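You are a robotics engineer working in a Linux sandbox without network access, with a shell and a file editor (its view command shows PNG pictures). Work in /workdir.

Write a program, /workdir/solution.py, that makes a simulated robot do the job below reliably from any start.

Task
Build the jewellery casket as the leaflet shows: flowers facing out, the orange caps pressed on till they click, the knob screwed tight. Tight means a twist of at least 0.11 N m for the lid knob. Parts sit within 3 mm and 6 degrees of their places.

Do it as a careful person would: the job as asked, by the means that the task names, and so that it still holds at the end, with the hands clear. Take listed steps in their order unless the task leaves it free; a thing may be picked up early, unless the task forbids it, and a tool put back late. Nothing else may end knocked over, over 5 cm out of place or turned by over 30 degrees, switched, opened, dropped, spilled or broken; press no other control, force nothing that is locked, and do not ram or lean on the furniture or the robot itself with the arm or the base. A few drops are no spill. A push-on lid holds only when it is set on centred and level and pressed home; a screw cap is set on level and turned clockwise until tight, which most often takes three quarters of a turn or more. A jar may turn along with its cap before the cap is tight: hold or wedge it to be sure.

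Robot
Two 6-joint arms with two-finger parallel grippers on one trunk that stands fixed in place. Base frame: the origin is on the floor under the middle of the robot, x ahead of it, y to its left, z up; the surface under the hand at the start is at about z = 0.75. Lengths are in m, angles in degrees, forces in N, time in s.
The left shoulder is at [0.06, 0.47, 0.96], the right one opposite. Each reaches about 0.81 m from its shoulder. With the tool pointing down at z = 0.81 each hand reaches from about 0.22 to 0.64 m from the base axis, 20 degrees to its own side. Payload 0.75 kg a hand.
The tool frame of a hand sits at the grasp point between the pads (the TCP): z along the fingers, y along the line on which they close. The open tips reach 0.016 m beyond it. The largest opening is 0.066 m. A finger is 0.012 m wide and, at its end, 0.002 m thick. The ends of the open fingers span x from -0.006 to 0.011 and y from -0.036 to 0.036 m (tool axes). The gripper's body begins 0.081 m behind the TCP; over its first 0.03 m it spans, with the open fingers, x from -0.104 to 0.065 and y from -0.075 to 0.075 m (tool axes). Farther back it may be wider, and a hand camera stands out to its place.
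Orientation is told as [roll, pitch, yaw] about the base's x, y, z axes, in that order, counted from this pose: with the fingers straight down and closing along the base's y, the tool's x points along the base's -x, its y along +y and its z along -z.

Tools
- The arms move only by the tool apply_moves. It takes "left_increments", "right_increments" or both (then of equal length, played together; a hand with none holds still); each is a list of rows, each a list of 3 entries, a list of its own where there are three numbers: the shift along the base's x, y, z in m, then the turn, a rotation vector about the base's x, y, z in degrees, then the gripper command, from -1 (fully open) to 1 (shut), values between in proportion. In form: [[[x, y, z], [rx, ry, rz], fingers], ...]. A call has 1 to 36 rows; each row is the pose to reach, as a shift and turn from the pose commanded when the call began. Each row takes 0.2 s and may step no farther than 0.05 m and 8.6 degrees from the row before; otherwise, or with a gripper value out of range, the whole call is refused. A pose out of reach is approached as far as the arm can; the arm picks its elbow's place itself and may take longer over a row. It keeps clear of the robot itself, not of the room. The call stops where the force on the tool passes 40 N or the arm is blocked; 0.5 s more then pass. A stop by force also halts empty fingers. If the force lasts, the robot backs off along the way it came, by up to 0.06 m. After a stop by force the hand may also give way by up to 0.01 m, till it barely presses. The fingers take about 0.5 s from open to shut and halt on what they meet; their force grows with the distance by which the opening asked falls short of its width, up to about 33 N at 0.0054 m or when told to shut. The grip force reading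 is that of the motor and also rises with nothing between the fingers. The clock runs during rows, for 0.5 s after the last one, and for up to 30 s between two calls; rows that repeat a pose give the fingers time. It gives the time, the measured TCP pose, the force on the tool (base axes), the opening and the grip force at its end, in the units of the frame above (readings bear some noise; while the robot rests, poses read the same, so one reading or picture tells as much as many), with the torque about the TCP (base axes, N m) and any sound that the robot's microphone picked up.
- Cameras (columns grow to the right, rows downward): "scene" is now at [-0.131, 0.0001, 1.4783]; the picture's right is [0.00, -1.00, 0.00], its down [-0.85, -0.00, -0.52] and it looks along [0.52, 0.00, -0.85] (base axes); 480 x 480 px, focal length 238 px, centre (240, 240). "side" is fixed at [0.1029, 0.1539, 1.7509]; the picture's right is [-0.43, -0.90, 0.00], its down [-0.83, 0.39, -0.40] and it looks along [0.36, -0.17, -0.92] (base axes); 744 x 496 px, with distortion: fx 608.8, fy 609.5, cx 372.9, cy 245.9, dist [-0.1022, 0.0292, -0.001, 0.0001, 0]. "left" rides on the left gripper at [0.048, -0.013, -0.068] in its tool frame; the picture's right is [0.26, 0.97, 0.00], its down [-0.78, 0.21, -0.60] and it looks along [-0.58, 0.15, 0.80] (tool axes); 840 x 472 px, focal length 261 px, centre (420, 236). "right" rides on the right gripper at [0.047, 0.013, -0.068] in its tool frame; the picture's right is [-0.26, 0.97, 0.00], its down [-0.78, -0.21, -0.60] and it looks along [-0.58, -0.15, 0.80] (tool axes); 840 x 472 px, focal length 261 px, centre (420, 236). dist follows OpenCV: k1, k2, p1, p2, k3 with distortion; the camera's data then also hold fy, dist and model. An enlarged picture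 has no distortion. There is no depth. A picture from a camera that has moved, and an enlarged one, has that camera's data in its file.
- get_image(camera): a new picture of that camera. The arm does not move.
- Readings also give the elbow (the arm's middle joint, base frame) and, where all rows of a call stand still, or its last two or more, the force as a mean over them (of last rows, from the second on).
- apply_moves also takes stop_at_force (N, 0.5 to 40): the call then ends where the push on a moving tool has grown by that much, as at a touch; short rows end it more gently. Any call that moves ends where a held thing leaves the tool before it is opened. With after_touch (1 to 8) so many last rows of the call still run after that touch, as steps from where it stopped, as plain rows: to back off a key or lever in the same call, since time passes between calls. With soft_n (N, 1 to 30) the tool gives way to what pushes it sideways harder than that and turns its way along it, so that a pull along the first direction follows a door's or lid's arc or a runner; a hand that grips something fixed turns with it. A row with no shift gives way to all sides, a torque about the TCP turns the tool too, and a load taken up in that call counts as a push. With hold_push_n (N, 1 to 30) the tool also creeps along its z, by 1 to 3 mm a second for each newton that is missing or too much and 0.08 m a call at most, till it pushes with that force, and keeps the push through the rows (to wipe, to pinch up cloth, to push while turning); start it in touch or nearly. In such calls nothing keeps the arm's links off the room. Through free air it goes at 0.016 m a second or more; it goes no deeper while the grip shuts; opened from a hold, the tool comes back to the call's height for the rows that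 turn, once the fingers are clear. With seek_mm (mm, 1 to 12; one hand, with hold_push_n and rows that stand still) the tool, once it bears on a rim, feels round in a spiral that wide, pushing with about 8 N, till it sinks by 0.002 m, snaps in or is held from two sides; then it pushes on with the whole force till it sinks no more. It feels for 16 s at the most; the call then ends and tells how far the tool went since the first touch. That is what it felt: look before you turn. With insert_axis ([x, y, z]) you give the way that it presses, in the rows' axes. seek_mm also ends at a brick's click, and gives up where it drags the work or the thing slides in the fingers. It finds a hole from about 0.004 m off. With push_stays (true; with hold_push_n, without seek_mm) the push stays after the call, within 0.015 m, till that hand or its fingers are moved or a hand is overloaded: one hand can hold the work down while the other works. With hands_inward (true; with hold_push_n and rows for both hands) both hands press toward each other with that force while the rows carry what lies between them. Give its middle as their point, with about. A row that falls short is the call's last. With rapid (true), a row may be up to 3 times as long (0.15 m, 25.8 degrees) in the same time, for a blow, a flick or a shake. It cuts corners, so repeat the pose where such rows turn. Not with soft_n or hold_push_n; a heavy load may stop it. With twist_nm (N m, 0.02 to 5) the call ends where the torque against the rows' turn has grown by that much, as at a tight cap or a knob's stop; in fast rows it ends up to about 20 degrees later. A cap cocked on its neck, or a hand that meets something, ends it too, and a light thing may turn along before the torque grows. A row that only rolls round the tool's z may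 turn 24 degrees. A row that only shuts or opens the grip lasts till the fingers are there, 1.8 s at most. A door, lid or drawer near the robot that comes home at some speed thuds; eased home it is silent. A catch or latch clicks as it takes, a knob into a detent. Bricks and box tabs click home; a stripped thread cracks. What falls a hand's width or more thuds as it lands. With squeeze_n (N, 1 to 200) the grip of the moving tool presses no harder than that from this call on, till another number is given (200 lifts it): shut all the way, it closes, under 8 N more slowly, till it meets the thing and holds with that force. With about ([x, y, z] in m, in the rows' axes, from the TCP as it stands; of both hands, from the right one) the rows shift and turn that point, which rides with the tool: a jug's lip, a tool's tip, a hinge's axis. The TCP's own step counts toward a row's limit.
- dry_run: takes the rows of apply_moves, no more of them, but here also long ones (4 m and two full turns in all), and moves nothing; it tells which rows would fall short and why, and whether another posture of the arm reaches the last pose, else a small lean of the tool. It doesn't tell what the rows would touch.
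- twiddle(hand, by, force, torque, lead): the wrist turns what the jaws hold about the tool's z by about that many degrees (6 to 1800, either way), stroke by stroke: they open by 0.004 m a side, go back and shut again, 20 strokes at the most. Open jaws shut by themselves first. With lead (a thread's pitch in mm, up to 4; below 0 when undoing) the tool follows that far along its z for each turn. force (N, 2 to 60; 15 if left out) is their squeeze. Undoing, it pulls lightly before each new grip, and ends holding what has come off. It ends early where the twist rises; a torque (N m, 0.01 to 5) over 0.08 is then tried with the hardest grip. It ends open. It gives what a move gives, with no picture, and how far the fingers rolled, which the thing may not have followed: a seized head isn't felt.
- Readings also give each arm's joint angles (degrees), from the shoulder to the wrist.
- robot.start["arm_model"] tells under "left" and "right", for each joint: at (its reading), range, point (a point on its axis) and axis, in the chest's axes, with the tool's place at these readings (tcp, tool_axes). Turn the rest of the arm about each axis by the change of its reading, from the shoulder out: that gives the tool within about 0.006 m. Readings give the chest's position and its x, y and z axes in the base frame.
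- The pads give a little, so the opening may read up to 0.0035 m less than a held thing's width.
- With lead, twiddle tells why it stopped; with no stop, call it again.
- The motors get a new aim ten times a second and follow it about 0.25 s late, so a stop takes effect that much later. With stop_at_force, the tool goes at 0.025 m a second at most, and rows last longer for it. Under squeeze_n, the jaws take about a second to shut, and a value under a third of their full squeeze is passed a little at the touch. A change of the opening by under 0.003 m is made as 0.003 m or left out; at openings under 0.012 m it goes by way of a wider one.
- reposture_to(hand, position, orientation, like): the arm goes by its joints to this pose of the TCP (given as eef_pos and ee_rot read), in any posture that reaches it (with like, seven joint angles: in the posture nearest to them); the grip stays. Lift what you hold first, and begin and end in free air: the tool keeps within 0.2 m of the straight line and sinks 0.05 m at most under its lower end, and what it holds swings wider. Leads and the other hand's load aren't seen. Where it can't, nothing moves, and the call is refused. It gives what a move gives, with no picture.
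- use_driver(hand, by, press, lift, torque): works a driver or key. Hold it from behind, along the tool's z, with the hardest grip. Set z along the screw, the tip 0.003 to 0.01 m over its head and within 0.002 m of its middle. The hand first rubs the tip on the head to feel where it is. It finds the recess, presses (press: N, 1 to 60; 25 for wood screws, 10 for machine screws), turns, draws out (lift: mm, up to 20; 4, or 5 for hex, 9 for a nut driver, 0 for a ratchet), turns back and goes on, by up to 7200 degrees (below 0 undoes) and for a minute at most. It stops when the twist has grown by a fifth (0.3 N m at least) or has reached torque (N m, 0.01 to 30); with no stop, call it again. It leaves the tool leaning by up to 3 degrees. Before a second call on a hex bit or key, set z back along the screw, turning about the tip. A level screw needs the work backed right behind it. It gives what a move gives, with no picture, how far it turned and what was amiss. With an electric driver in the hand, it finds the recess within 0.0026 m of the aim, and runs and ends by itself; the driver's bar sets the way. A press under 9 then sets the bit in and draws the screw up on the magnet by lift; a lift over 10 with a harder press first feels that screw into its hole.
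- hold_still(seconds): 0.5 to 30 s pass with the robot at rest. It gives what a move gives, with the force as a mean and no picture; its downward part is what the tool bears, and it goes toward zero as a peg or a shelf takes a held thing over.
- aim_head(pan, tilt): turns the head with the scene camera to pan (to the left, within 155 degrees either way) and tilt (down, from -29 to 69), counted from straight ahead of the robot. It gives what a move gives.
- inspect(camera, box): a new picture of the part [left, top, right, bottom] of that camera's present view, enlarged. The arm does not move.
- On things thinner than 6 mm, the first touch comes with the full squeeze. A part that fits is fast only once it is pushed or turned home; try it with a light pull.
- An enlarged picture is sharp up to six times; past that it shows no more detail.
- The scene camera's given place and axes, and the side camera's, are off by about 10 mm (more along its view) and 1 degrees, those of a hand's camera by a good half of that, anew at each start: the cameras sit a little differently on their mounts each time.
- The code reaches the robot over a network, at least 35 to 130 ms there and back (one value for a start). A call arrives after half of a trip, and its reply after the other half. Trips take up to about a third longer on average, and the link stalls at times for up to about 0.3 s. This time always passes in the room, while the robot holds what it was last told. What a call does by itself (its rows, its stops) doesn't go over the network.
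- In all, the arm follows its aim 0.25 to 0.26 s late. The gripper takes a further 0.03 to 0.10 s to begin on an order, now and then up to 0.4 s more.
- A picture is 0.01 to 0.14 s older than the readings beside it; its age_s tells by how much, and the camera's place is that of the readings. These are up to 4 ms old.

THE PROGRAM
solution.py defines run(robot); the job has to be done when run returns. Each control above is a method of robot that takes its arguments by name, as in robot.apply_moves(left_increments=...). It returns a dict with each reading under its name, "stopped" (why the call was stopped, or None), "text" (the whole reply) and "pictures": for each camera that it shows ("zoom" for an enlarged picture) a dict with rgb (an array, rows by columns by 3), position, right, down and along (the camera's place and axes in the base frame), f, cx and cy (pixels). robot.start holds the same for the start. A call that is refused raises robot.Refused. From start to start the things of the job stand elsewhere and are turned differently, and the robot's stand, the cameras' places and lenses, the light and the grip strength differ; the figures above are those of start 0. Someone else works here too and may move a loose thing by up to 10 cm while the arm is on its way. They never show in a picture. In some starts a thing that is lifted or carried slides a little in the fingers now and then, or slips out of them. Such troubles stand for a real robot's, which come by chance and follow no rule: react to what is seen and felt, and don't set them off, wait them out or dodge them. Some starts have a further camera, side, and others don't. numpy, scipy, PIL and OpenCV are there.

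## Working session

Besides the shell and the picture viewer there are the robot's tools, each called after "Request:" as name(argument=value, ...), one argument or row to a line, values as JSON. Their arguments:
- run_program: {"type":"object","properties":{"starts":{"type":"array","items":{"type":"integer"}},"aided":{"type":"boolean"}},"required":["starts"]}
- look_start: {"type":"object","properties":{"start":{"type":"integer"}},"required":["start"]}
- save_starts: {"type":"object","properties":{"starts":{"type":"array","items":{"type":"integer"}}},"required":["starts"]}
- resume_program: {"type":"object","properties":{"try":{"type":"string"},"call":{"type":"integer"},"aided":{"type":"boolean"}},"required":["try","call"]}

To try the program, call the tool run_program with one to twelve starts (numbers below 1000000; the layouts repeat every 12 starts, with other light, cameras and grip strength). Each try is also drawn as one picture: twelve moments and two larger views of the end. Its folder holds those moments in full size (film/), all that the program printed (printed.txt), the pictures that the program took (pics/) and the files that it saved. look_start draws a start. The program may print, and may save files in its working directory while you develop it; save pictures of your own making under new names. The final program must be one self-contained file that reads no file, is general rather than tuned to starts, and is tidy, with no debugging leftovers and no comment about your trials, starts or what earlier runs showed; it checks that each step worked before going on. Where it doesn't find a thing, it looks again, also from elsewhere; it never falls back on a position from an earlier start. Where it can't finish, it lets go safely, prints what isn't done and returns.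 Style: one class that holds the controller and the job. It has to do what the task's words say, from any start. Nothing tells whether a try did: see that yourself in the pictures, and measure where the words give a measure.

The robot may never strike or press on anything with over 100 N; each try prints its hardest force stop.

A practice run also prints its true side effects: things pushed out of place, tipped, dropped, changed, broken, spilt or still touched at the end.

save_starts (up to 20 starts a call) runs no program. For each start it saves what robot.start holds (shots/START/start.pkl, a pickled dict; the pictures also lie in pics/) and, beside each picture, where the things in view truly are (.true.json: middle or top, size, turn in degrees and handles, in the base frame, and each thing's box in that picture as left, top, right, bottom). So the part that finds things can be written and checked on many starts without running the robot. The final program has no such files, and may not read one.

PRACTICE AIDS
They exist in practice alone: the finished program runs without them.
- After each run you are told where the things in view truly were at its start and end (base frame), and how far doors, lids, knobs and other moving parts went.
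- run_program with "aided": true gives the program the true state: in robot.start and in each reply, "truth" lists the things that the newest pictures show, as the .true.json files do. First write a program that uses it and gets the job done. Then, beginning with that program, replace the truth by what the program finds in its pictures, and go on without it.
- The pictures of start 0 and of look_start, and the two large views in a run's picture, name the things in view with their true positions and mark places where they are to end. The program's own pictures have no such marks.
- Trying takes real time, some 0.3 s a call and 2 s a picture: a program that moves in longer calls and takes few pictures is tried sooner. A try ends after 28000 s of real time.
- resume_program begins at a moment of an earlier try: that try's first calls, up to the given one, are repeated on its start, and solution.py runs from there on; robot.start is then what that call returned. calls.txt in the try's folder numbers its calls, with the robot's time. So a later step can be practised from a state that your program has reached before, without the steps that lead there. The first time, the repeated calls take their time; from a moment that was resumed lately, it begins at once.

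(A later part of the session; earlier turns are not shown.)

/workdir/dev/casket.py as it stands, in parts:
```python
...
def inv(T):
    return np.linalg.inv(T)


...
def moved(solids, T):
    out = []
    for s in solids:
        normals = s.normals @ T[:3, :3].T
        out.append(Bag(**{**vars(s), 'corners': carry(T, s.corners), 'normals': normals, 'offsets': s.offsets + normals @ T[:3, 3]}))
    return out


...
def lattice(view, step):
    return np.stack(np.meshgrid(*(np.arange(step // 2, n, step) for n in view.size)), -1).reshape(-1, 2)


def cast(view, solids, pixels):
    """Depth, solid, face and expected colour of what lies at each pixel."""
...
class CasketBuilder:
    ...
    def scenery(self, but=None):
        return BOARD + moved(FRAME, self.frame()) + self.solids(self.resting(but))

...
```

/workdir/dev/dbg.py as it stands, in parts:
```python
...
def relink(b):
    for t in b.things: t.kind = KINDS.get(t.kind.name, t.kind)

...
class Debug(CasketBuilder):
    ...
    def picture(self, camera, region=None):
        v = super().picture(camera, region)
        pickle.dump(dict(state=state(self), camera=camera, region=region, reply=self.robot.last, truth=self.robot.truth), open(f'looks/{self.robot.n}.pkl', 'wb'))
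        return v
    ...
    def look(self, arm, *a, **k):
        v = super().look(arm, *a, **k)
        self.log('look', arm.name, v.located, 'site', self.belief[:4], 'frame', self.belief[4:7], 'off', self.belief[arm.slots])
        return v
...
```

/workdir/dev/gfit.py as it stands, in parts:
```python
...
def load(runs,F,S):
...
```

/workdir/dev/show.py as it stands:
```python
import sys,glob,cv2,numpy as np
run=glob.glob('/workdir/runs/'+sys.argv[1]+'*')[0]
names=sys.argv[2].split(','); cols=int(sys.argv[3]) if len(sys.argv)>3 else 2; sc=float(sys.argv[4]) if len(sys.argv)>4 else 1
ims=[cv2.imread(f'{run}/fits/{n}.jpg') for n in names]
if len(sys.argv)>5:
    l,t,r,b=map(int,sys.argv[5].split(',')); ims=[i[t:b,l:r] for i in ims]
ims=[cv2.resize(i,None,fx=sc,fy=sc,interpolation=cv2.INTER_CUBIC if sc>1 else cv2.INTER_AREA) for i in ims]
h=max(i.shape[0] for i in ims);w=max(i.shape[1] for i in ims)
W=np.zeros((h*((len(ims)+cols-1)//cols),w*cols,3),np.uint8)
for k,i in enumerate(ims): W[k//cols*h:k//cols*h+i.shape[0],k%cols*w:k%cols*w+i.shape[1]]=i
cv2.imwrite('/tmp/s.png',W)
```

Request:
run_program(
  starts=[5,7],
  aided=true,
)

```text
start 5: the program ran to its end; ended at 115 s after 74 calls; force stops 0; side effects: casket wall front is still touched; picture: runs/010_start5/film.png
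truly, at the start (base frame, m): long painted panel middle [0.506, 0.325, 0.783], turned -90.0 degrees; long painted panel middle [0.451, 0.325, 0.783], turned -90.0 degrees; short painted panel middle [0.506, -0.075, 0.783], turned -90.0 degrees; short painted panel middle [0.446, -0.075, 0.783], turned -90.0 degrees; long divider middle [0.396, 0.325, 0.779], turned -90.0 degrees; short divider middle [0.506, -0.2, 0.779], turned -90.0 degrees; short divider middle [0.446, -0.2, 0.779], turned -90.0 degrees; painted lid middle [0.308, 0.304, 0.78], turned -105.0 degrees; corner cap middle [0.301, -0.224, 0.767], turned 123.0 degrees; corner cap middle [0.398, -0.124, 0.767], turned 71.0 degrees; corner cap middle [0.334, 0.013, 0.767], turned -95.0 degrees; corner cap middle [0.357, -0.025, 0.767], turned 34.0 degrees; lid knob middle [0.348, -0.088, 0.769], turned -174.0 degrees; grey project board middle [0.391, 0.1, 0.759], turned -90.0 degrees; casket frame middle [0.436, 0.1, 0.792], turned -90.0 degrees; casket leaflet middle [0.64, 0.13, 0.874], turned -90.0 degrees
truly, at the end (base frame, m): long painted panel middle [0.485, 0.099, 0.867], turned 90.0 degrees; long painted panel middle [0.386, 0.1, 0.793], turned -90.0 degrees; short painted panel middle [0.506, -0.075, 0.783], turned -90.0 degrees; short painted panel middle [0.446, -0.075, 0.783], turned -90.0 degrees; long divider middle [0.396, 0.325, 0.779], turned -90.0 degrees; short divider middle [0.506, -0.2, 0.779], turned -90.0 degrees; short divider middle [0.446, -0.2, 0.779], turned -90.0 degrees; painted lid middle [0.308, 0.304, 0.78], turned -105.0 degrees; corner cap middle [0.301, -0.224, 0.767], turned 123.0 degrees; corner cap middle [0.398, -0.124, 0.767], turned 71.0 degrees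; corner cap middle [0.334, 0.013, 0.767], turned -95.0 degrees; corner cap middle [0.357, -0.025, 0.767], turned 34.0 degrees; lid knob middle [0.348, -0.088, 0.769], turned -174.0 degrees; casket frame middle [0.436, 0.1, 0.792], turned -90.0 degrees; casket leaflet middle [0.64, 0.13, 0.874], turned -90.0 degrees; grey project board middle [0.391, 0.1, 0.759], turned -90.0 degrees
Traceback (most recent call last):
  File "/workdir/dev/dbg.py", line 119, in main
    try: job(b)
         ~~~^^^
  File "solution.py", line 7, in job
    b.fit_part(KINDS['long panel'])
    ~~~~~~~~~~^^^^^^^^^^^^^^^^^^^^^
  File "/workdir/dev/dbg.py", line 105, in wrap
    try: r = getattr(CasketBuilder, name)(self, *a, **k)
             ~~~~~~~~~~~~~~~~~~~~~~~~~~~~^^^^^^^^^^^^^^^
  File "/workdir/dev/casket.py", line 914, in fit_part
    raise Unfinished(f'a {kind.name} is not fitted')
casket.Unfinished: a long panel is not fitted

start 7: the program ran to its end; ended at 122 s after 77 calls; force stops 0; side effects: casket wall front is still touched; picture: runs/010_start7/film.png
truly, at the start (base frame, m): long painted panel middle [0.506, 0.375, 0.783], turned -90.0 degrees; long painted panel middle [0.451, 0.375, 0.783], turned -90.0 degrees; short painted panel middle [0.506, -0.025, 0.783], turned -90.0 degrees; short painted panel middle [0.446, -0.025, 0.783], turned -90.0 degrees; long divider middle [0.396, 0.375, 0.779], turned -90.0 degrees; short divider middle [0.506, -0.15, 0.779], turned -90.0 degrees; short divider middle [0.446, -0.15, 0.779], turned -90.0 degrees; painted lid middle [0.289, 0.354, 0.78], turned -56.0 degrees; corner cap middle [0.324, -0.182, 0.767], turned -95.0 degrees; corner cap middle [0.395, -0.2, 0.767], turned -118.0 degrees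; corner cap middle [0.326, 0.06, 0.767], turned 23.0 degrees; corner cap middle [0.414, -0.053, 0.767], turned 73.0 degrees; lid knob middle [0.289, 0.021, 0.769], turned -177.0 degrees; casket frame middle [0.436, 0.15, 0.792], turned -90.0 degrees; grey project board middle [0.391, 0.15, 0.759], turned -90.0 degrees; blue paint jar lid middle [0.625, -0.125, 0.785], turned -80.0 degrees
truly, at the end (base frame, m): long painted panel middle [0.487, 0.147, 0.872], turned 90.0 degrees; long painted panel middle [0.386, 0.15, 0.793], turned -90.0 degrees; short painted panel middle [0.506, -0.025, 0.783], turned -90.0 degrees; short painted panel middle [0.446, -0.025, 0.783], turned -90.0 degrees; long divider middle [0.396, 0.375, 0.779], turned -90.0 degrees; short divider middle [0.506, -0.15, 0.779], turned -90.0 degrees; short divider middle [0.446, -0.15, 0.779], turned -90.0 degrees; painted lid middle [0.289, 0.354, 0.78], turned -56.0 degrees; corner cap middle [0.324, -0.182, 0.767], turned -95.0 degrees; corner cap middle [0.395, -0.2, 0.767], turned -118.0 degrees; corner cap middle [0.326, 0.06, 0.767], turned 23.0 degrees; corner cap middle [0.414, -0.053, 0.767], turned 73.0 degrees; lid knob middle [0.289, 0.021, 0.769], turned -177.0 degrees; casket frame middle [0.436, 0.15, 0.792], turned -90.0 degrees; casket leaflet middle [0.64, 0.18, 0.874], turned -90.0 degrees; grey project board middle [0.391, 0.15, 0.759], turned -90.0 degrees
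Traceback (most recent call last):
  File "/workdir/dev/dbg.py", line 119, in main
    try: job(b)
         ~~~^^^
  File "solution.py", line 7, in job
    b.fit_part(KINDS['long panel'])
    ~~~~~~~~~~^^^^^^^^^^^^^^^^^^^^^
  File "/workdir/dev/dbg.py", line 105, in wrap
    try: r = getattr(CasketBuilder, name)(self, *a, **k)
             ~~~~~~~~~~~~~~~~~~~~~~~~~~~~^^^^^^^^^^^^^^^
  File "/workdir/dev/casket.py", line 914, in fit_part
    raise Unfinished(f'a {kind.name} is not fitted')
casket.Unfinished: a long panel is not fitted
```

```bash
cd /workdir; cut -c1-230 runs/010_start5/log.txt
```

```text
   0    0.0  > prepare
   0    0.0   > restart left T[175.93  82.04  80.86 -37.9  170.96   1.65]
   1    2.5   > restart right T[175.93 -82.04  80.86  37.9  170.96  -1.65]
   2    5.0   > overview
   4    6.2    > find_board view <60>
   4    6.2    < find_board [420 104 758   0]
   5    6.2    fit1 share 0.57 n 458 d [ 2.88  2.65 -4.02  0.66  0.78 -0.32] sd [0.53 0.19 0.67 0.14 0.26 0.1 ] prior [15.8  17.11 14.64  1.66  1.66  1.66] 0.1s
   5    6.2   < overview view
   5    6.2   > viewpoint left [-20  70  20] 190
   5    6.2   < viewpoint T[ -29.15   18.11  203.64 -132.67 -111.32  -11.61]
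   5    6.2   > visit left T[ -29.15   18.11  203.64 -132.67 -111.32  -11.61]
   5    6.2    > travel left [-49.63  30.36  65.45   7.69  90.6   50.02] None
   6   12.8     play 26 at [-28.7  18.1 202.5] miss [ 0.45 -0.01 -1.14] [ 0.18 -0.13 -0.12] dq [-0.05  0.13  0.03  0.22 -0.11  0.03] F [-5.  7. -2.] gap 66.0
   6   12.8   > find_mount left
   7   12.8    fit1 share 0.66 n 138 d [-4.42  1.31 -3.19  0.09 -0.37 -0.14] sd [0.21 0.17 0.33 0.29 0.26 0.27] prior [5.67 4.18 6.86 0.4  0.4  0.4 ] 0.2s
   7   12.8    fit2 share 0.68 n 141 d [-0.03 -0.01 -0.02  0.   -0.09 -0.  ] sd [0.21 0.16 0.32 0.23 0.22 0.21] prior [2.85 2.11 3.44 0.3  0.3  0.3 ] 0.1s
   7   12.8    fit3 share 0.73 n 149 d [-0.01 -0.    0.   -0.01 -0.05  0.01] sd [0.2  0.15 0.32 0.23 0.22 0.21] prior [2.85 2.11 3.44 0.3  0.3  0.3 ] 0.1s
   7   12.8    fit4 share 0.73 n 149 d [ 0.   -0.    0.01 -0.01 -0.02  0.01] sd [0.2  0.15 0.32 0.23 0.22 0.21] prior [2.85 2.11 3.44 0.3  0.3  0.3 ] 0.1s
   7   12.8   < find_mount True
   9   14.5   fit1 share 0.71 n 293 d [ 27.22 -10.72   2.17  -0.29  -3.07   1.19] sd [0.13 0.12 0.27 0.11 0.16 0.04] prior [24.71 25.15 16.05  2.99  2.88  3.67] 0.2s
   9   14.5   look left True site [425.22  95.65 757.76   0.27] frame [0. 0. 0.] off [ 0.02 -0.33  0.49 -2.01  1.89  1.4 ]
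   9   14.5   > viewpoint right [-20 -70  20] 190
   9   14.5   < viewpoint T[  -5.45 -152.5   191.7  -105.2  -125.37  -18.55]
   9   14.5   > visit right T[  -5.45 -152.5   191.7  -105.2  -125.37  -18.55]
   9   14.5    > travel left [ 25 -35 125   0  85   0]
  10   20.5     play 26 at [-184.86  457.74  284.76] miss [2.24 0.45 1.66] [ 0.18 -0.46  0.16] dq [-0.15  0.1  -0.35 -0.   -0.25 -0.32] F [3. 1. 2.] gap 66.0
  10   20.5    > travel right [ 42.86  32.56  65.8   17.7   71.41 118.42] None
  11   26.5     play 27 at [  -7.04 -150.82  191.34] miss [-1.59  1.68 -0.36] [ 0.23  0.42 -0.24] dq [ 0.11  0.08  0.01  0.41 -0.02  0.3 ] F [-7. -7. -1.] gap 66.0
  11   26.5   > find_mount right
  12   26.5    fit1 share 0.68 n 139 d [ 0.75 -0.73  0.34 -0.09  0.12  0.03] sd [0.24 0.2  0.51 0.3  0.32 0.27] prior [5.68 4.18 6.86 0.4  0.4  0.4 ] 0.2s
  12   26.5    fit2 share 0.68 n 139 d [ 0.03  0.   -0.05 -0.03  0.05 -0.01] sd [0.23 0.19 0.48 0.24 0.26 0.22] prior [2.85 2.11 3.43 0.3  0.3  0.3 ] 0.1s
  12   26.5    fit3 share 0.69 n 140 d [ 0.02  0.   -0.04 -0.03  0.05 -0.02] sd [0.23 0.19 0.48 0.24 0.25 0.22] prior [2.85 2.11 3.43 0.3  0.3  0.3 ] 0.1s
  12   26.5    fit4 share 0.69 n 140 d [ 0.02  0.   -0.03 -0.02  0.04 -0.02] sd [0.23 0.19 0.47 0.24 0.25 0.22] prior [2.85 2.11 3.43 0.3  0.3  0.3 ] 0.1s
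  12   26.5   < find_mount True
  14   28.2   fit1 share 0.84 n 325 d [ 2.14  2.58 -2.92 -0.79 -1.99  5.64] sd [0.16 0.1  0.32 0.1  0.16 0.05] prior [26.15 21.27 22.78  2.79  3.11  3.57] 0.2s
  14   28.2   look right True site [430.89 101.24 757.79   1.77] frame [0. 0. 0.] off [-0.23 -0.24  0.43  1.22 -0.43  3.84]
  14   28.2  CHECKPOINT 14
  14   28.2  > fit_part long panel
  14   28.2   > plan long panel [T[  50.    0.   10.   -0.   -0. -180.],T[-50.   0.  10.   0.   0.   0.]]
  14   28.2   < plan {arm=left grip=T[  0.    17.    49.8  127.28 127.28   0.  ] to=T[-50.   0.  10.   0.   0.   0.] goal=1 cost=0.35}
  14   28.2   > plan long panel [T[  50.    0.   10.   -0.   -0. -180.],T[-50.   0.  10.   0.   0.   0.]]
  14   28.2   < plan {arm=left grip=T[  0.    17.    49.8  127.28 127.28   0.  ] to=T[-50.   0.  10.   0.   0.   0.] goal=1 cost=0.36}
  14   28.2   CHECKPOINT 14
  14   28.2   > pick left long panel T[  0.    17.    49.8  127.28 127.28   0.  ]
  14   28.2    > visit left T[ 15.   242.    94.8  127.28 127.28   0.  ] 66
  14   28.2     > travel right [-25 -35 125   0  85   0]
  15   34.7      play 27 at [-213.57 -647.37  286.41] miss [ 1.49 -0.43  3.33] [-0.52 -0.58  0.29] dq [ 0.29 -0.22 -0.46 -0.2  -0.07 -0.  ] F [ 4. -0.  2.] gap 66.0
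  15   34.7     > travel left [-18.47  18.86 106.18   0.    54.96  69.76] 66
  16   40.1      play 24 at [ 15.66 240.75  93.93] miss [ 0.66 -1.25 -0.87] [-0.03 -0.02 -0.06] dq [-0.13  0.24 -0.19 -0.02 -0.08 -0.06] F [-4.  1.  2.] gap 66.0
  18   41.1    fit1 share 0.78 n 521 d [ 5.15 -1.95  0.8  -0.14 -0.04  0.14] sd [0.09 0.24 0.12 0.05 0.08 0.04] prior [5.94 2.32 1.44 0.23 0.37 0.31] 0.1s
  18   41.1    look left True site [433.36 102.17 757.3    1.05] frame [-0. -0. -0.] off [ 1.21 -0.11  0.28 -1.93  2.03  1.88]
  18   41.1    > measure view long panel [2,3,0.30] [0.10,1,1.50]
  18   41.1     fit2 share 0.80 n 190 d [-0.21  0.36  0.   -0.01  0.15 -0.03] sd [0.42 0.14 0.25 0.1  0.52 0.13] prior [2.  3.  0.3 0.1 1.  1.5] 0.0s
  18   41.1    < measure True
  19   42.5    play 3 at [ 14.61 243.07  73.59] miss [-0.32  0.7  -0.21] [-0.15 -0.06 -0.18] dq [ 0.14 -0.11  0.24 -0.15 -0.24  0.42] F [ 2. -1.  3.] gap 29.1
  21   43.6    fit1 share 0.72 n 353 d [ 0.1   0.1  -0.26 -0.03 -0.04  0.02] sd [0.1  0.21 0.13 0.05 0.09 0.04] prior [0.77 0.54 0.54 0.1  0.14 0.13] 0.1s
  21   43.6    look left True site [432.74 102.41 756.87   1.17] frame [-0. -0. -0.] off [ 1.17 -0.24  0.53 -1.92  1.96  1.72]
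  21   43.6    > measure view long panel [1,1,0.30] [0.10,0.50,0.50]
  21   43.6     fit2 share 0.74 n 194 d [ 0.07 -0.02  0.02 -0.01  0.1  -0.  ] sd [0.33 0.14 0.21 0.1  0.39 0.12] prior [1.  1.  0.3 0.1 0.5 0.5] 0.0s
  21   43.6    < measure True
  21   43.6    > settle left T[  15.09  242.35   49.81 -127.2  -127.12    0.3 ] opening=19
  22   45.0     play 3 at [ 13.97 242.62  49.51] miss [-1.12  0.27 -0.3 ] [0.08 0.26 0.49] dq [-0.01  0.01  0.06 -0.02  0.19 -0.49] F [ 1. -0.  2.] gap 18.9
  23   46.0     play 2 at [ 14.98 242.21  49.79] miss [-0.12 -0.14 -0.02] [-0.04  0.15  0.09] dq [ 0.02  0.06 -0.1  -0.12  0.17  0.  ] F [-4.  1. -1.] gap 18.9
  23   46.0    > grip left 0
  26   48.2    fit1 share 0.63 n 287 d [-0.18  0.1   0.26 -0.02 -0.01 -0.04] sd [0.16 0.24 0.17 0.06 0.1  0.06] prior [0.8  0.51 0.56 0.1  0.14 0.14] 0.1s
  26   48.2    look left True site [432.94 102.32 757.42   1.09] frame [0. 0. 0.] off [ 1.16 -0.2   0.36 -1.9   2.1   1.74]
  26   48.2    > measure view long panel [1.50,0.70,0.30] [0.15,3,1.50]
  26   48.2     fit2 share 0.64 n 141 d [ 0.62 -0.09 -0.01 -0.01 -0.2  -0.03] sd [0.77 0.15 0.3  0.15 0.88 0.23] prior [1.5  0.7  0.3  0.15 3.   1.5 ] 0.1s
  26   48.2    < measure True
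  27   50.0    play 5 at [ 14.18 225.42  24.92] miss [-1.31  0.17 -3.08] [ 0.21  0.44 -0.11] dq [-0.07  0.47 -0.07  0.07  0.08 -0.  ] F [ 1.  0. -4.] gap 3.7
  27   50.0   < pick True
  27   50.0   CHECKPOINT 27
  27   50.0   > slide_in left T[-50.   0.  10.   0.   0.   0.]
  27   50.0    > visit left T[-49.84  17.15 134.58 126.21 126.34  -2.53]
  27   50.0     > travel left [-46.79  27.57  83.27  -1.68  67.68  42.68] None
  28   54.0      play 17 at [-50.15  -2.23  86.77] miss [-0.15 -1.08  1.27] [-0.22  0.11 -0.08] dq [ 0.02 -0.02 -0.2  -0.24  0.14  0.18] F [-3.  2.  1.] gap 3.7
  28   54.0    > check_load left
  30   55.0     fit1 share 0.55 n 213 d [-0.92  1.65 -0.16  0.12  0.16 -0.02] sd [0.12 0.09 0.22 0.08 0.11 0.04] prior [1.81 1.82 1.1  0.25 0.26 0.26] 0.1s
  30   55.0     fit2 share 0.53 n 149 d [-0.03  0.01  0.02 -0.01  0.03 -0.01] sd [0.11 0.08 0.18 0.07 0.09 0.05] prior [0.66 0.65 0.23 0.08 0.11 0.36] 0.0s
  30   55.0     look left True site [433.92 101.97 757.24   0.9 ] frame [-0.01  0.01 -0.02] off [ 1.15  0.1  -0.09 -1.84  2.06  1.89]
  30   55.0     > measure view long panel [1.50,1,1] [0.70,2.50,1.50]
  30   55.0      fit3 share 0.66 n 157 d [ 0.21 -0.35  0.   -0.42 -0.12  0.09] sd [0.32 0.32 0.94 0.39 0.29 0.3 ] prior [1.5 1.  1.  0.7 2.5 1.5] 0.1s
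  30   55.0     < measure True
  30   55.0    < check_load True
  31   56.7    play 4 at [-49.44  -2.07  73.  ] miss [ 0.57 -0.94  0.5 ] [-0.14 -0.09 -0.02] dq [-0.01  0.03 -0.15 -0.03 -0.05  0.01] F [ 2. -1.  3.] gap 3.7
  31   56.7    > check_load left
  33   57.7     fit1 share 0.57 n 225 d [-0.22  0.2  -0.25  0.02  0.03  0.03] sd [0.1  0.07 0.17 0.06 0.08 0.04] prior [0.54 0.54 0.4  0.11 0.13 0.11] 0.1s
  33   57.7     fit2 share 0.53 n 151 d [-0.03 -0.01 -0.   -0.01  0.   -0.  ] sd [0.1  0.07 0.15 0.06 0.07 0.05] prior [0.44 0.43 0.18 0.06 0.08 0.22] 0.0s
  33   57.7     look left True site [433.92 102.   757.36   0.88] frame [-0.03  0.01 -0.02] off [ 1.15  0.08 -0.13 -1.82  2.08  1.93]
  33   57.7     > measure view long panel [1.50,1,1] [0.70,2.50,1.50]
  33   57.7      fit3 share 0.69 n 165 d [-0.04 -0.2  -0.01 -0.26  0.05 -0.04] sd [0.31 0.24 0.94 0.31 0.29 0.29] prior [1.5 1.  1.  0.7 2.5 1.5] 0.1s
  33   57.7     < measure True
  33   57.7    < check_load True
  33   57.7    > line_up left T[-50.03  -1.12  63.5   -2.03   0.    -0.02] [[ 0.  70.4  0. ],[ -0.  -70.4  -0. ]] 2 0.30
  34   59.0     play 2 at [-50.07  -1.44  68.66] miss [-0.04 -0.32 -0.27] [-0.11  0.12 -0.07] dq [ 0.06  0.06 -0.04 -0.18 -0.02  0.2 ] F [-1.  0.  1.] gap 3.7
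  35   60.0     play 2 at [-50.07  -1.54  68.46] miss [-0.04 -0.42  1.46] [-0.11  0.12 -0.07] dq [ 0.05 -0.06 -0.19 -0.18  0.25  0.19] F [0. 1. 1.] gap 3.7
  36   60.9     play 2 at [-49.09  -1.89  68.2 ] miss [ 0.94 -0.77  1.3 ] [-0.1  -0.19 -0.05] dq [-0.01 -0.03 -0.21  0.08  0.04  0.01] F [ 2. -1.  1.] gap 3.7
  37   61.9     play 2 at [-49.77  -0.91  66.69] miss [ 0.26  0.21 -0.09] [ 0.   -0.09 -0.05] dq [ 0.01 -0.03  0.07  0.07 -0.1   0.04] F [ 2. -3.  2.] gap 3.7
  37   61.9    > lower left T[-50.03  -1.12  60.5   -2.03   0.    -0.02] [ 0.  70.4  0. ] [1. 0. 0.]
  38   62.8     play 2 at [-50.89  -1.13  63.21] miss [-0.86 -0.01 -1.49] [0.1  0.21 0.04] dq [-0.03  0.18 -0.01 -0.1   0.05 -0.03] F [-1.  1.  2.] gap 3.7
  39   63.8     play 2 at [-50.89  -1.13  63.11] miss [-0.86 -0.01  1.78] [0.1  0.21 0.04] dq [-0.03 -0.08 -0.24 -0.09  0.54 -0.05] F [-0.  1.  0.] gap 3.7
  39   63.8     > sway left T[-50.03  -1.12  61.23  -2.03   0.    -0.02] [1. 0. 0.] [ 0.  70.4  0. ] None 0.35
  40   66.2      play 9 at [-50.35  -0.75  60.58] miss [-0.32  0.37 -0.65] [ 0.02 -0.1   0.18] dq [-0.05 -0.08  0.28  0.1  -0.25 -0.26] F [ 1. -2.  2.] gap 3.7
  40   66.2    < lower True
  40   66.2    > lower left T[-50.03   0.88  55.5   -2.03   0.    -0.02] [ -0.  -70.4  -0. ] [1. 0. 0.] [ 0.  70.4  0. ]
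  41   67.2     play 2 at [-49.41  -0.16  60.21] miss [ 0.61 -1.04  1.66] [-0.08 -0.1   0.28] dq [-0.05 -0.03 -0.28  0.03  0.18 -0.35] F [ 2. -2.  1.] gap 3.7
  41   67.2     > sway left T[-50.03   0.88  58.31  -2.03   0.    -0.02] [1. 0. 0.] [ -0.  -70.4  -0. ] [ 0.  70.4  0. ] 0.35
  42   69.5      play 9 at [-50.28  -0.07  58.56] miss [-0.25 -0.95  0.25] [-0.2  -0.   -0.01] dq [-0.03 -0.03  0.02 -0.15 -0.13  0.05] F [0. 0. 0.] gap 3.7
  43   70.5     play 2 at [-51.09   0.82  55.64] miss [-1.06 -0.06 -1.16] [-0.1   0.1  -0.11] dq [-0.02 -0.02  0.29 -0.16 -0.27  0.16] F [-2.  2.  1.] gap 3.7
  43   70.5    < lower True
  43   70.5    > check_load left
  45   71.5     fit1 share 0.42 n 175 d [-0.6   0.91  0.18  0.09  0.13  0.04] sd [0.11 0.07 0.18 0.05 0.08 0.04] prior [0.57 0.57 0.43 0.11 0.12 0.12] 0.3s
  45   71.5     fit2 share 0.46 n 138 d [-0.2   0.05  0.14  0.    0.03 -0.07] sd [0.11 0.07 0.15 0.05 0.07 0.05] prior [0.44 0.42 0.19 0.06 0.08 0.21] 0.1s
  45   71.5     look left True site [434.31 101.7  757.99   0.82] frame [-0.14  0.04 -0.09] off [ 1.12  0.18 -0.33 -1.76  2.    1.98]
  45   71.5     > measure view long panel [1.50,1,1] [0.70,2.50,1.50]
  45   71.5      fit3 share 0.69 n 161 d [ 0.02 -0.09  0.03 -0.08 -0.11 -0.14] sd [0.31 0.36 0.94 0.44 0.29 0.32] prior [1.5 1.  1.  0.7 2.5 1.5] 0.1s
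  45   71.5     < measure True
  45   71.5    < check_load True
  45   71.5    > lower left T[-50.14   0.12  51.     0.     0.    -0.09] [ -0.  -70.4  -0. ] step=5
  46   73.0     play 2 at [-50.55  -0.41  52.99] miss [-0.41 -0.53  0.18] [0.13 0.3  0.19] dq [-0.01  0.23 -0.45 -0.15  0.52 -0.14] F [-5.  5.  1.] gap 3.7
  47   74.0     play 2 at [-50.28  -0.35  50.94] miss [-0.14 -0.47  0.24] [ 0.15 -0.01  0.11] dq [-0.11  0.1  -0.24  0.11  0.24 -0.26] F [ 2. -2.  1.] gap 3.7
  47   74.0    < lower True
  47   74.0    > lower left T[-50.14   0.12  18.     0.     0.    -0.09] [0. 0. 0.] step=7
  48   75.3     play 4 at [-50.43   0.17  43.57] miss [-0.29  0.05 -0.37] [0.05 0.08 0.04] dq [-0.01  0.06 -0.02 -0.03  0.06 -0.03] F [ 1. -1.  2.] gap 3.7
  49   76.7     play 4 at [-50.56  -0.1   36.07] miss [-0.42 -0.22 -0.5 ] [0.05 0.17 0.07] dq [-0.01  0.14 -0.14 -0.1   0.16 -0.03] F [-0.  1.  2.] gap 3.7
  50   78.1     play 4 at [-50.31  -0.55  28.65] miss [-0.16 -0.67 -0.42] [0.06 0.16 0.09] dq [-0.03  0.22 -0.31 -0.09  0.24 -0.08] F [ 0. -1.  2.] gap 3.7
  51   79.5     play 4 at [-50.44  -0.01  21.23] miss [-0.3  -0.13 -0.42] [0.08 0.15 0.12] dq [-0.01  0.13 -0.15 -0.07  0.17 -0.1 ] F [ 1. -1.  2.] gap 3.7
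  52   80.6     play 3 at [-50.31  -0.19  17.52] miss [-0.17 -0.31 -0.18] [0.08 0.14 0.14] dq [-0.02  0.15 -0.23 -0.06  0.24 -0.12] F [ 0. -1.  2.] gap 3.7
  52   80.6    < lower True
  52   80.6    > lower left T[-50.14   0.12  10.     0.     0.    -0.09] [0. 0. 0.] step=3
  53   81.8     play 3 at [-49.91  -0.2   14.62] miss [ 0.23 -0.32  0.1 ] [-0.1  -0.18  0.06] dq [-0.04 -0.09  0.14  0.07 -0.25 -0.14] F [ 1. -1.  3.] gap 3.7
  54   82.8     play 2 at [-49.22  -1.07  12.13] miss [ 0.92 -1.19  0.51] [-0.2  -0.28 -0.03] dq [-0.05 -0.04 -0.03  0.09 -0.27 -0.07] F [-3.  1.  1.] gap 3.7
  55   83.7     play 2 at [-50.19  -0.51   9.94] miss [-0.05 -0.63  0.24] [-0.11  0.02 -0.03] dq [-0.01  0.   -0.05 -0.1  -0.02  0.07] F [ 0. -1.  3.] gap 3.7
  55   83.7    < lower True
  55   83.7   < slide_in True
  55   83.7   > release left T[-50.   0.  10.   0.   0.   0.]
  55   83.7    > grip left 19
  57   86.6    play 6 at [-51.43  17.2   98.09] miss [-0.68 -0.02 -4.64] [ 0.52  0.59 -0.08] dq [-0.02  0.8  -0.42 -0.1   0.41  0.1 ] F [-0.  0. -4.] gap 18.9
  59   87.7   fit1 share 0.58 n 318 d [ 0.63 -0.57 -0.13 -0.08 -0.11  0.11] sd [0.07 0.06 0.12 0.05 0.06 0.03] prior [0.61 0.62 0.46 0.12 0.13 0.12] 0.1s
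  59   87.7   fit2 share 0.51 n 188 d [ 0.09  0.   -0.03  0.01 -0.01  0.08] sd [0.07 0.06 0.09 0.05 0.05 0.03] prior [0.43 0.42 0.13 0.05 0.06 0.21] 0.0s
  59   87.7   look left True site [434.24 101.75 757.84   0.84] frame [-0.09  0.05 -0.03] off [ 1.13  0.13 -0.26 -1.79  2.12  2.09]
  59   87.7   > measure view long panel [0.50,1,2] [1,1,0.30]
  59   87.7    fit3 share 0.74 n 198 d [-0.07  0.18 -0.58 -0.03 -0.11 -0.02] sd [0.32 0.55 0.81 0.66 0.39 0.14] prior [0.5 1.  2.  1.  1.  0.3] 0.0s
  59   87.7   < measure True
  59   87.7  CHECKPOINT 59
  59   87.7  > fit_part long panel
  59   87.7   > plan long panel [T[ 49.91   0.02  10.     0.     0.   179.97]]
  59   87.7   < plan {arm=left grip=T[   0.    -18.41   50.   -124.72  124.72    5.45] to=T[ 49.91   0.02  10.     0.     0.   179.97] goal=0 cost=0.63}
  59   87.7   CHECKPOINT 59
  59   87.7   > pick left long panel T[   0.    -18.41   50.   -124.72  124.72    5.45]
  59   87.7    > visit left T[  70.    206.59   95.   -124.72  124.72    5.45] 66
  59   87.7     > travel left [ -21.97   31.41   84.93    5.06   65.68 -114.97] 66
  60   95.9      play 36 at [ 70.1  208.64  94.  ] miss [ 0.1   2.05 -1.  ] [ 0.57 -0.27 -0.05] dq [-0.03 -0.04  0.32  0.71 -0.28 -0.32] F [-1.  0.  2.] gap 65.7
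  62   96.9    fit1 share 0.70 n 223 d [-0.08  1.11 -0.33  0.14  0.01 -0.02] sd [0.75 0.24 0.73 0.13 0.11 0.18] prior [1.68 1.51 1.14 0.22 0.26 0.27] 0.1s
  62   96.9    look left True site [433.99 101.91 757.76   0.87] frame [-0.09  0.05 -0.03] off [ 1.09  0.09 -0.16 -1.93  1.99  2.05]
  62   96.9    > measure view long panel [2,3,0.30] [0.10,1,1.50]
  62   96.9     fit2 share 0.73 n 151 d [ 0.17 -0.31 -0.03  0.04  0.21  0.  ] sd [0.25 0.11 0.28 0.09 0.33 0.11] prior [2.  3.  0.3 0.1 1.  1.5] 0.0s
  62   96.9    < measure True
  63   98.3    play 3 at [ 71.13 207.6   74.01] miss [0.78 1.34 0.05] [ 0.52 -0.01 -0.13] dq [-0.02  0.15 -0.25  0.53  0.3  -0.13] F [ 1. -1.  1.] gap 28.8
  65   99.3    fit1 share 0.61 n 203 d [ 0.24 -0.28  0.21 -0.03 -0.03  0.01] sd [0.7  0.24 0.7  0.14 0.12 0.18] prior [0.98 0.57 0.84 0.16 0.15 0.22] 0.1s
  65   99.3    look left True site [434.06 101.88 757.74   0.86] frame [-0.09  0.05 -0.03] off [ 1.11  0.11 -0.16 -1.91  2.01  2.07]
  65   99.3    > measure view long panel [1,1,0.30] [0.10,0.50,0.50]
  65   99.3     fit2 share 0.71 n 191 d [-0.04  0.   -0.01  0.04  0.13  0.02] sd [0.17 0.1  0.26 0.09 0.24 0.1 ] prior [1.  1.  0.3 0.1 0.5 0.5] 0.0s
  65   99.3    < measure True
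  65   99.3    > settle left T[  70.43  206.23   49.94 -124.85  124.84    5.9 ] opening=19
  66  100.7     play 3 at [ 70.74 206.96  50.75] miss [0.32 0.73 0.82] [ 0.18 -0.24 -0.06] dq [-0.01 -0.17  0.15  0.31 -0.13 -0.13] F [ 2. -0.  1.] gap 18.6
  66  100.7    > grip left 0
  69  102.9    fit1 share 0.67 n 233 d [ 0.18  0.21 -0.17  0.02 -0.05 -0.04] sd [0.71 0.26 0.69 0.15 0.13 0.18] prior [0.98 0.59 0.83 0.16 0.16 0.22] 0.1s
  69  102.9    look left True site [434.07 101.89 757.65   0.86] frame [-0.09  0.05 -0.03] off [ 1.1   0.11 -0.14 -1.96  2.03  2.05]
  69  102.9    > measure view long panel [1.50,0.70,0.30] [0.15,3,1.50]
  69  102.9     fit2 share 0.69 n 149 d [-0.62  0.43 -0.02  0.05  0.05  0.  ] sd [0.38 0.1  0.3  0.13 0.27 0.33] prior [1.5  0.7  0.3  0.15 3.   1.5 ] 0.1s
  69  102.9    < measure True
  70  104.8    play 5 at [ 68.02 226.17  23.89] miss [-1.49  1.04 -4.06] [0.33 0.34 0.02] dq [-0.04  0.43  0.15  0.19 -0.13 -0.17] F [-0.  0. -2.] gap 3.7
  70  104.8   < pick True
  70  104.8   CHECKPOINT 70
  70  104.8   > slide_in left T[ 50.   0.  10.   0.   0. 180.]
  70  104.8    > visit left T[ 50.01  18.46 135.12 123.6  123.52  -7.86]
  70  104.8     > travel left [-37.39  40.2   61.28  -5.93  74.14  53.18] None
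  72  113.6      play 38 at [48.03 -3.88 85.32] miss [-1.88 -2.75 -0.18] [-0.51  0.59 -0.02] dq [ 0.    0.24 -0.32 -0.79  0.24  0.15] F [-7.  7. -1.] gap 3.7
  72  113.6    > check_load left
  74  114.6     fit1 share 0.67 n 197 d [-0.64 -0.99 -0.65 -0.04  0.06  0.07] sd [0.11 0.15 0.25 0.12 0.12 0.05] prior [1.68 1.61 1.11 0.29 0.29 0.3 ] 0.1s
  74  114.6     fit2 share 0.63 n 115 d [-0.   -0.   -0.    0.01 -0.01  0.  ] sd [0.1  0.13 0.22 0.1  0.11 0.05] prior [0.43 0.44 0.26 0.12 0.12 0.21] 0.0s
  74  114.6     look left True site [434.02 101.94 758.     0.84] frame [-0.1   0.04 -0.03] off [ 1.19  0.02 -0.18 -1.92  2.17  2.2 ]
  74  114.6     > measure view long panel [1.50,1,1] [0.70,2.50,1.50]
  74  114.6      fit3 share 0.38 n 86 d [-1.07 -0.17  0.05 -0.62  1.87 -0.29] sd [0.99 0.49 0.98 0.5  1.12 0.35] prior [1.5 1.  1.  0.7 2.5 1.5] 0.1s
  74  114.6     < measure False
  74  114.6    < check_load False
  74  114.6   < slide_in False
  74  114.6  Traceback (most recent call last):
  File "/workdir/dev/dbg.py", line 119, in main
    try: job(b)
         ~~~^^^
  File "solution.py", line 7, in job
    b.fit_part(KINDS['long panel'])
    ~~~~~~~~~~^^^^^^^^^^^^^^^^^^^^^
  File "/workdir/dev/dbg.py", line 105, in wrap
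    try: r = getattr(CasketBuilder, name)(self, *a, **k)
             ~~~~~~~~~~~~~~~~~~~~~~~~~~~~^^^^^^^^^^^^^^^
  File "/workdir/dev/casket.py", line 914, in fit_part
    raise Unfinished(f'a {kind.name} is not fitted')
casket.Unfinished: a long panel is not fitted

  74  114.6  CHECKPOINT 74
```

```bash
cd /workdir/dev; python3 show.py 010_start5 74_3,45_3,65_2,59_3 2 0.95
```

```text
(no output)
```

View /tmp/s.png

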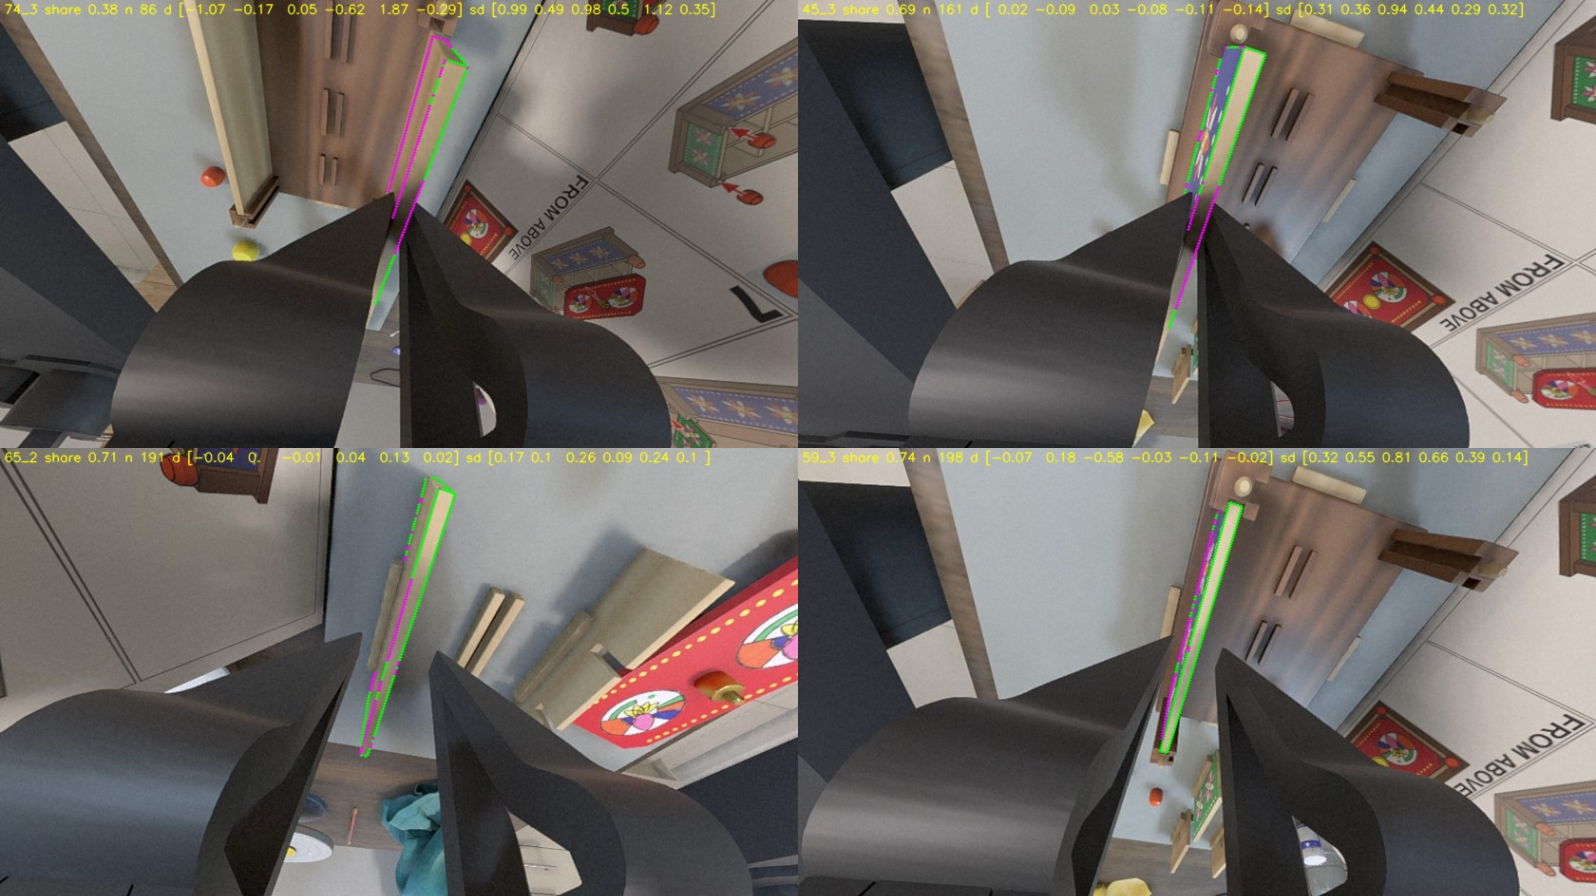

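```bash
cd /workdir/dev; cat > raw.py <<'EOF'
import sys,glob,cv2,pickle,numpy as np
from casket import Bag
# raw.py run:n,run:n cols scale [crop]
ims=[]
for it in sys.argv[1].split(','):
    r,n=it.split(':'); d=pickle.load(open(glob.glob(f'/workdir/runs/{r}*')[0]+f'/looks/{n}.pkl','rb'))
    ims.append(list(d['reply']['pictures'].values())[0]['rgb'][...,::-1])
cols=int(sys.argv[2]); sc=float(sys.argv[3])
if len(sys.argv)>4:
    l,t,r,b=map(int,sys.argv[4].split(',')); ims=[i[t:b,l:r] for i in ims]
ims=[cv2.resize(i,None,fx=sc,fy=sc,interpolation=cv2.INTER_CUBIC if sc>1 else cv2.INTER_AREA) for i in ims]
h=max(i.shape[0] for i in ims);w=max(i.shape[1] for i in ims)
W=np.zeros((h*((len(ims)+cols-1)//cols),w*cols,3),np.uint8)
for k,i in enumerate(ims): W[k//cols*h:k//cols*h+i.shape[0],k%cols*w:k%cols*w+i.shape[1]]=i
cv2.imwrite('/tmp/s.png',W)
EOF
ls ../runs/010_start7/looks; tail -22 ../runs/010_start7/log.txt | grep -E "fit[0-9]" | cut -c1-200; python3 raw.py 010_start5:74,010_start7:77,010_start5:33 3 3 360,0,530,230
```

```text
12.pkl
14.pkl
18.pkl
21.pkl
27.pkl
31.pkl
34.pkl
4.pkl
47.pkl
5.pkl
62.pkl
65.pkl
68.pkl
7.pkl
72.pkl
77.pkl
9.pkl
  77  121.6     fit2 share 0.59 n 84 d [ 0.01  0.01  0.02  0.02 -0.03  0.  ] sd [0.11 0.14 0.24 0.12 0.12 0.05] prior [0.44 0.44 0.29 0.13 0.12 0.21] 0.0s
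  77  121.6      fit3 share 0.38 n 94 d [-0.31  0.11 -0.04  0.12  0.5   0.18] sd [0.82 0.43 0.99 0.56 0.94 0.24] prior [1.5 1.  1.  0.7 2.5 1.5] 0.2s
```

View /tmp/s.png

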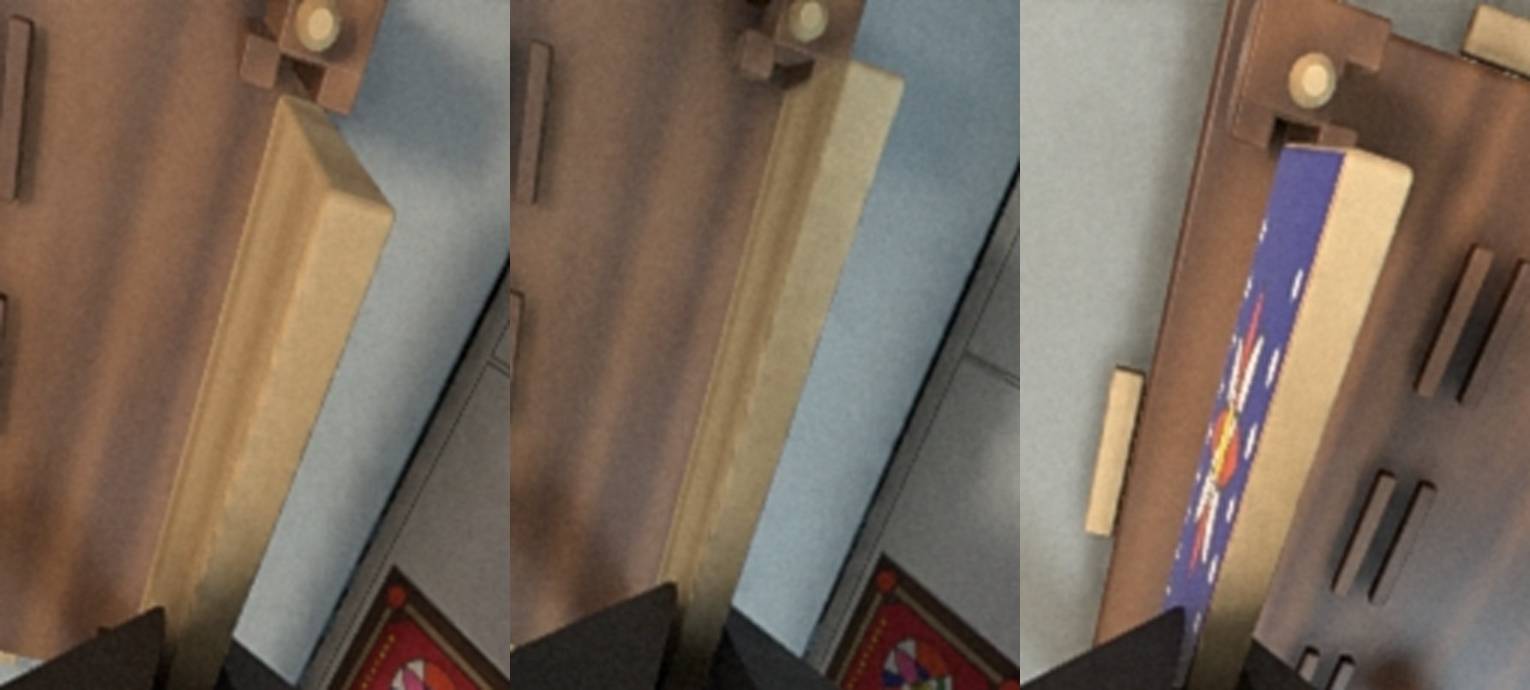

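```bash
cd /workdir/dev; cat > off.py <<'EOF'
"""Offline helpers: rebuild the builder at a logged picture."""
import sys,glob,pickle
from dbg import *
class Fake:
    class Refused(Exception): pass
    def __init__(s,d): s.d=d; s.n=0; s.clock=0; s.truth=d['truth']
    def get_image(s,**k): return s.d['reply']
    inspect=get_image
    def hold_still(s,**k): return None
def rundir(r): return glob.glob(f'/workdir/runs/{r}*')[0]
def pics(r): return sorted(int(os.path.basename(f)[:-4]) for f in glob.glob(rundir(r)+'/looks/*.pkl'))
def load(r,n,cls=CasketBuilder):
    d=pickle.load(open(f'{rundir(r)}/looks/{n}.pkl','rb'))
    b=cls.__new__(cls); vars(b).update(d['state']); b.robot=Fake(d); relink(b); b.read=lambda r: r
    return b,d
def armof(b,d): return {a.name:a for a in b.arms}.get(d['camera'])
def sheet(ims,cols=2,sc=1):
    ims=[cv2.resize(i,None,fx=sc,fy=sc,interpolation=cv2.INTER_CUBIC if sc>1 else cv2.INTER_AREA) for i in ims]
    h=max(i.shape[0] for i in ims);w=max(i.shape[1] for i in ims)
    W=np.zeros((h*((len(ims)+cols-1)//cols),w*cols,3),np.uint8)
    for k,i in enumerate(ims): W[k//cols*h:k//cols*h+i.shape[0],k%cols*w:k%cols*w+i.shape[1]]=i
    cv2.imwrite('/tmp/s.png',W[...,::-1])
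EOF
cat > t10.py <<'EOF'
from off import *
from collections import defaultdict
R=defaultdict(list)
for r in ('010_start5','010_start7'):
  for n in pics(r):
    b,d=load(r,n); arm=armof(b,d)
    if arm is None or n<15: continue
    v=b.look(arm); S=moved(b.scenery(),inv(v.T))+v.hand
    px=lattice(v,3); c=[cast(v,S,px+o) for o in ((0,0),(2,0),(-2,0),(0,2),(0,-2))]
    ok=np.all([(x[1]==c[0][1])&(x[2]==c[0][2]) for x in c],0)&(c[0][1]>=0)
    key=c[0][1]*100+c[0][2]
    for k in np.unique(key[ok]):
        m=ok&(key==k)
        if m.sum()<3: continue
        s=S[k//100]; up=s.normals[k%100]@v.up
        R[(tuple(s.colours[k%100].astype(int).tolist()),'top' if up>.7 else 'side',r[-1])].append(np.median(v.image[tuple(px[m].T[::-1])],0))
for k in sorted(R):
    a=np.array(R[k]); print(k,len(a),np.median(a,0).round(),'lum pct',np.percentile(a.mean(1),[10,50,90]).round())
EOF
python3 t10.py
```

```text
((42, 42, 42), 'side', '5') 167 [39. 39. 38.] lum pct [22. 39. 60.]
((42, 42, 42), 'side', '7') 158 [36. 36. 35.] lum pct [23. 36. 55.]
((42, 42, 42), 'top', '5') 31 [38. 39. 42.] lum pct [28. 39. 65.]
((42, 42, 42), 'top', '7') 44 [42. 43. 47.] lum pct [21. 43. 69.]
((50, 45, 130), 'side', '5') 10 [ 86.  82. 113.] lum pct [ 39.  99. 108.]
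((50, 45, 130), 'side', '7') 10 [81. 71. 84.] lum pct [ 33.  79. 101.]
((55, 140, 70), 'side', '5') 4 [ 74. 100.  74.] lum pct [78. 82. 92.]
((55, 140, 70), 'side', '7') 2 [110. 135.  96.] lum pct [100. 114. 127.]
((140, 142, 140), 'top', '5') 11 [143. 138. 136.] lum pct [132. 139. 142.]
((140, 142, 140), 'top', '7') 11 [142. 135. 131.] lum pct [112. 137. 144.]
((150, 103, 78), 'side', '5') 42 [51. 31. 22.] lum pct [11. 34. 66.]
((150, 103, 78), 'side', '7') 36 [45. 29. 18.] lum pct [11. 31. 57.]
((150, 103, 78), 'top', '5') 65 [99. 80. 65.] lum pct [66. 82. 98.]
((150, 103, 78), 'top', '7') 62 [104.  79.  64.] lum pct [ 70.  83. 105.]
((205, 175, 128), 'side', '5') 65 [103.  94.  73.] lum pct [ 56.  91. 125.]
((205, 175, 128), 'side', '7') 47 [116. 102.  77.] lum pct [ 66.  99. 129.]
((205, 175, 128), 'top', '5') 72 [177. 151. 119.] lum pct [ 88. 149. 198.]
((205, 175, 128), 'top', '7') 70 [166. 147. 119.] lum pct [ 95. 144. 197.]
```

```bash
cd /workdir/dev; python3 raw.py 010_start5:5,010_start7:5 2 1; python3 -c "
from off import *
b,d=load('010_start5',5); p=d['reply']['pictures']['zoom']; print(p['rgb'].shape,p['f'],d['region']); print(d['reply']['text'])
import pickle
f=open(rundir('010_start5')+'/calls.pkl','rb')
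for i in range(23): c=pickle.load(f)
print(c[3]['text']); print(c[3].keys())
"
```

```text
(480, 480, 3) 422.0 [130, 149, 345, 364]
2.23 times; it has an f, cx and cy of its own
clock: 46.0
left_eef_pos: [0.4511, 0.3384, 0.8072]
left_ee_rot: [2.2, 0.5, -89.5]
left_ft_force: [-3.6, 0.8, -0.6]
left_moment: [0.04, 0.04, 0.01]
left_finger_gap: 0.0189
left_grasp_force: 0.0
left_joint angles: [19.2, 25.2, 0.0, 106.5, -1.7, 46.4, -69.2]
left_elbow: [0.2309, 0.4099, 1.2058]
right_eef_pos: [0.2345, -0.5553, 1.0445]
right_ee_rot: [-1.8, -5.2, -20.6]
right_ft_force: [2.4, -0.9, -0.2]
right_moment: [0.01, -0.09, -0.01]
right_finger_gap: 0.066
right_grasp_force: 0.0
right_joint angles: [-24.6, -35.2, 0.0, 124.4, -1.4, 85.5, -3.9]
right_elbow: [-0.0529, -0.4178, 1.2401]
left joints allow a turn about the tool's z of: [100.0, -240.0]
chest position: [-0.0, 0.0, 0.9598]
chest axes: [[1.0, 0.0, 0.0], [0.0, 1.0, 0.0], [0.0, 0.0, 1.0]]
head pan, tilt: [10.1, 52.1]
dict_keys(['stopped', 'text', 'clock', 'left_eef_pos', 'left_ee_rot', 'left_ft_force', 'left_moment', 'left_finger_gap', 'left_grasp_force', 'left_joint angles', 'left_elbow', 'right_eef_pos', 'right_ee_rot', 'right_ft_force', 'right_moment', 'right_finger_gap', 'right_grasp_force', 'right_joint angles', 'right_elbow', "left joints allow a turn about the tool's z of", 'chest position', 'chest axes', 'head pan, tilt', 'truth'])
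```

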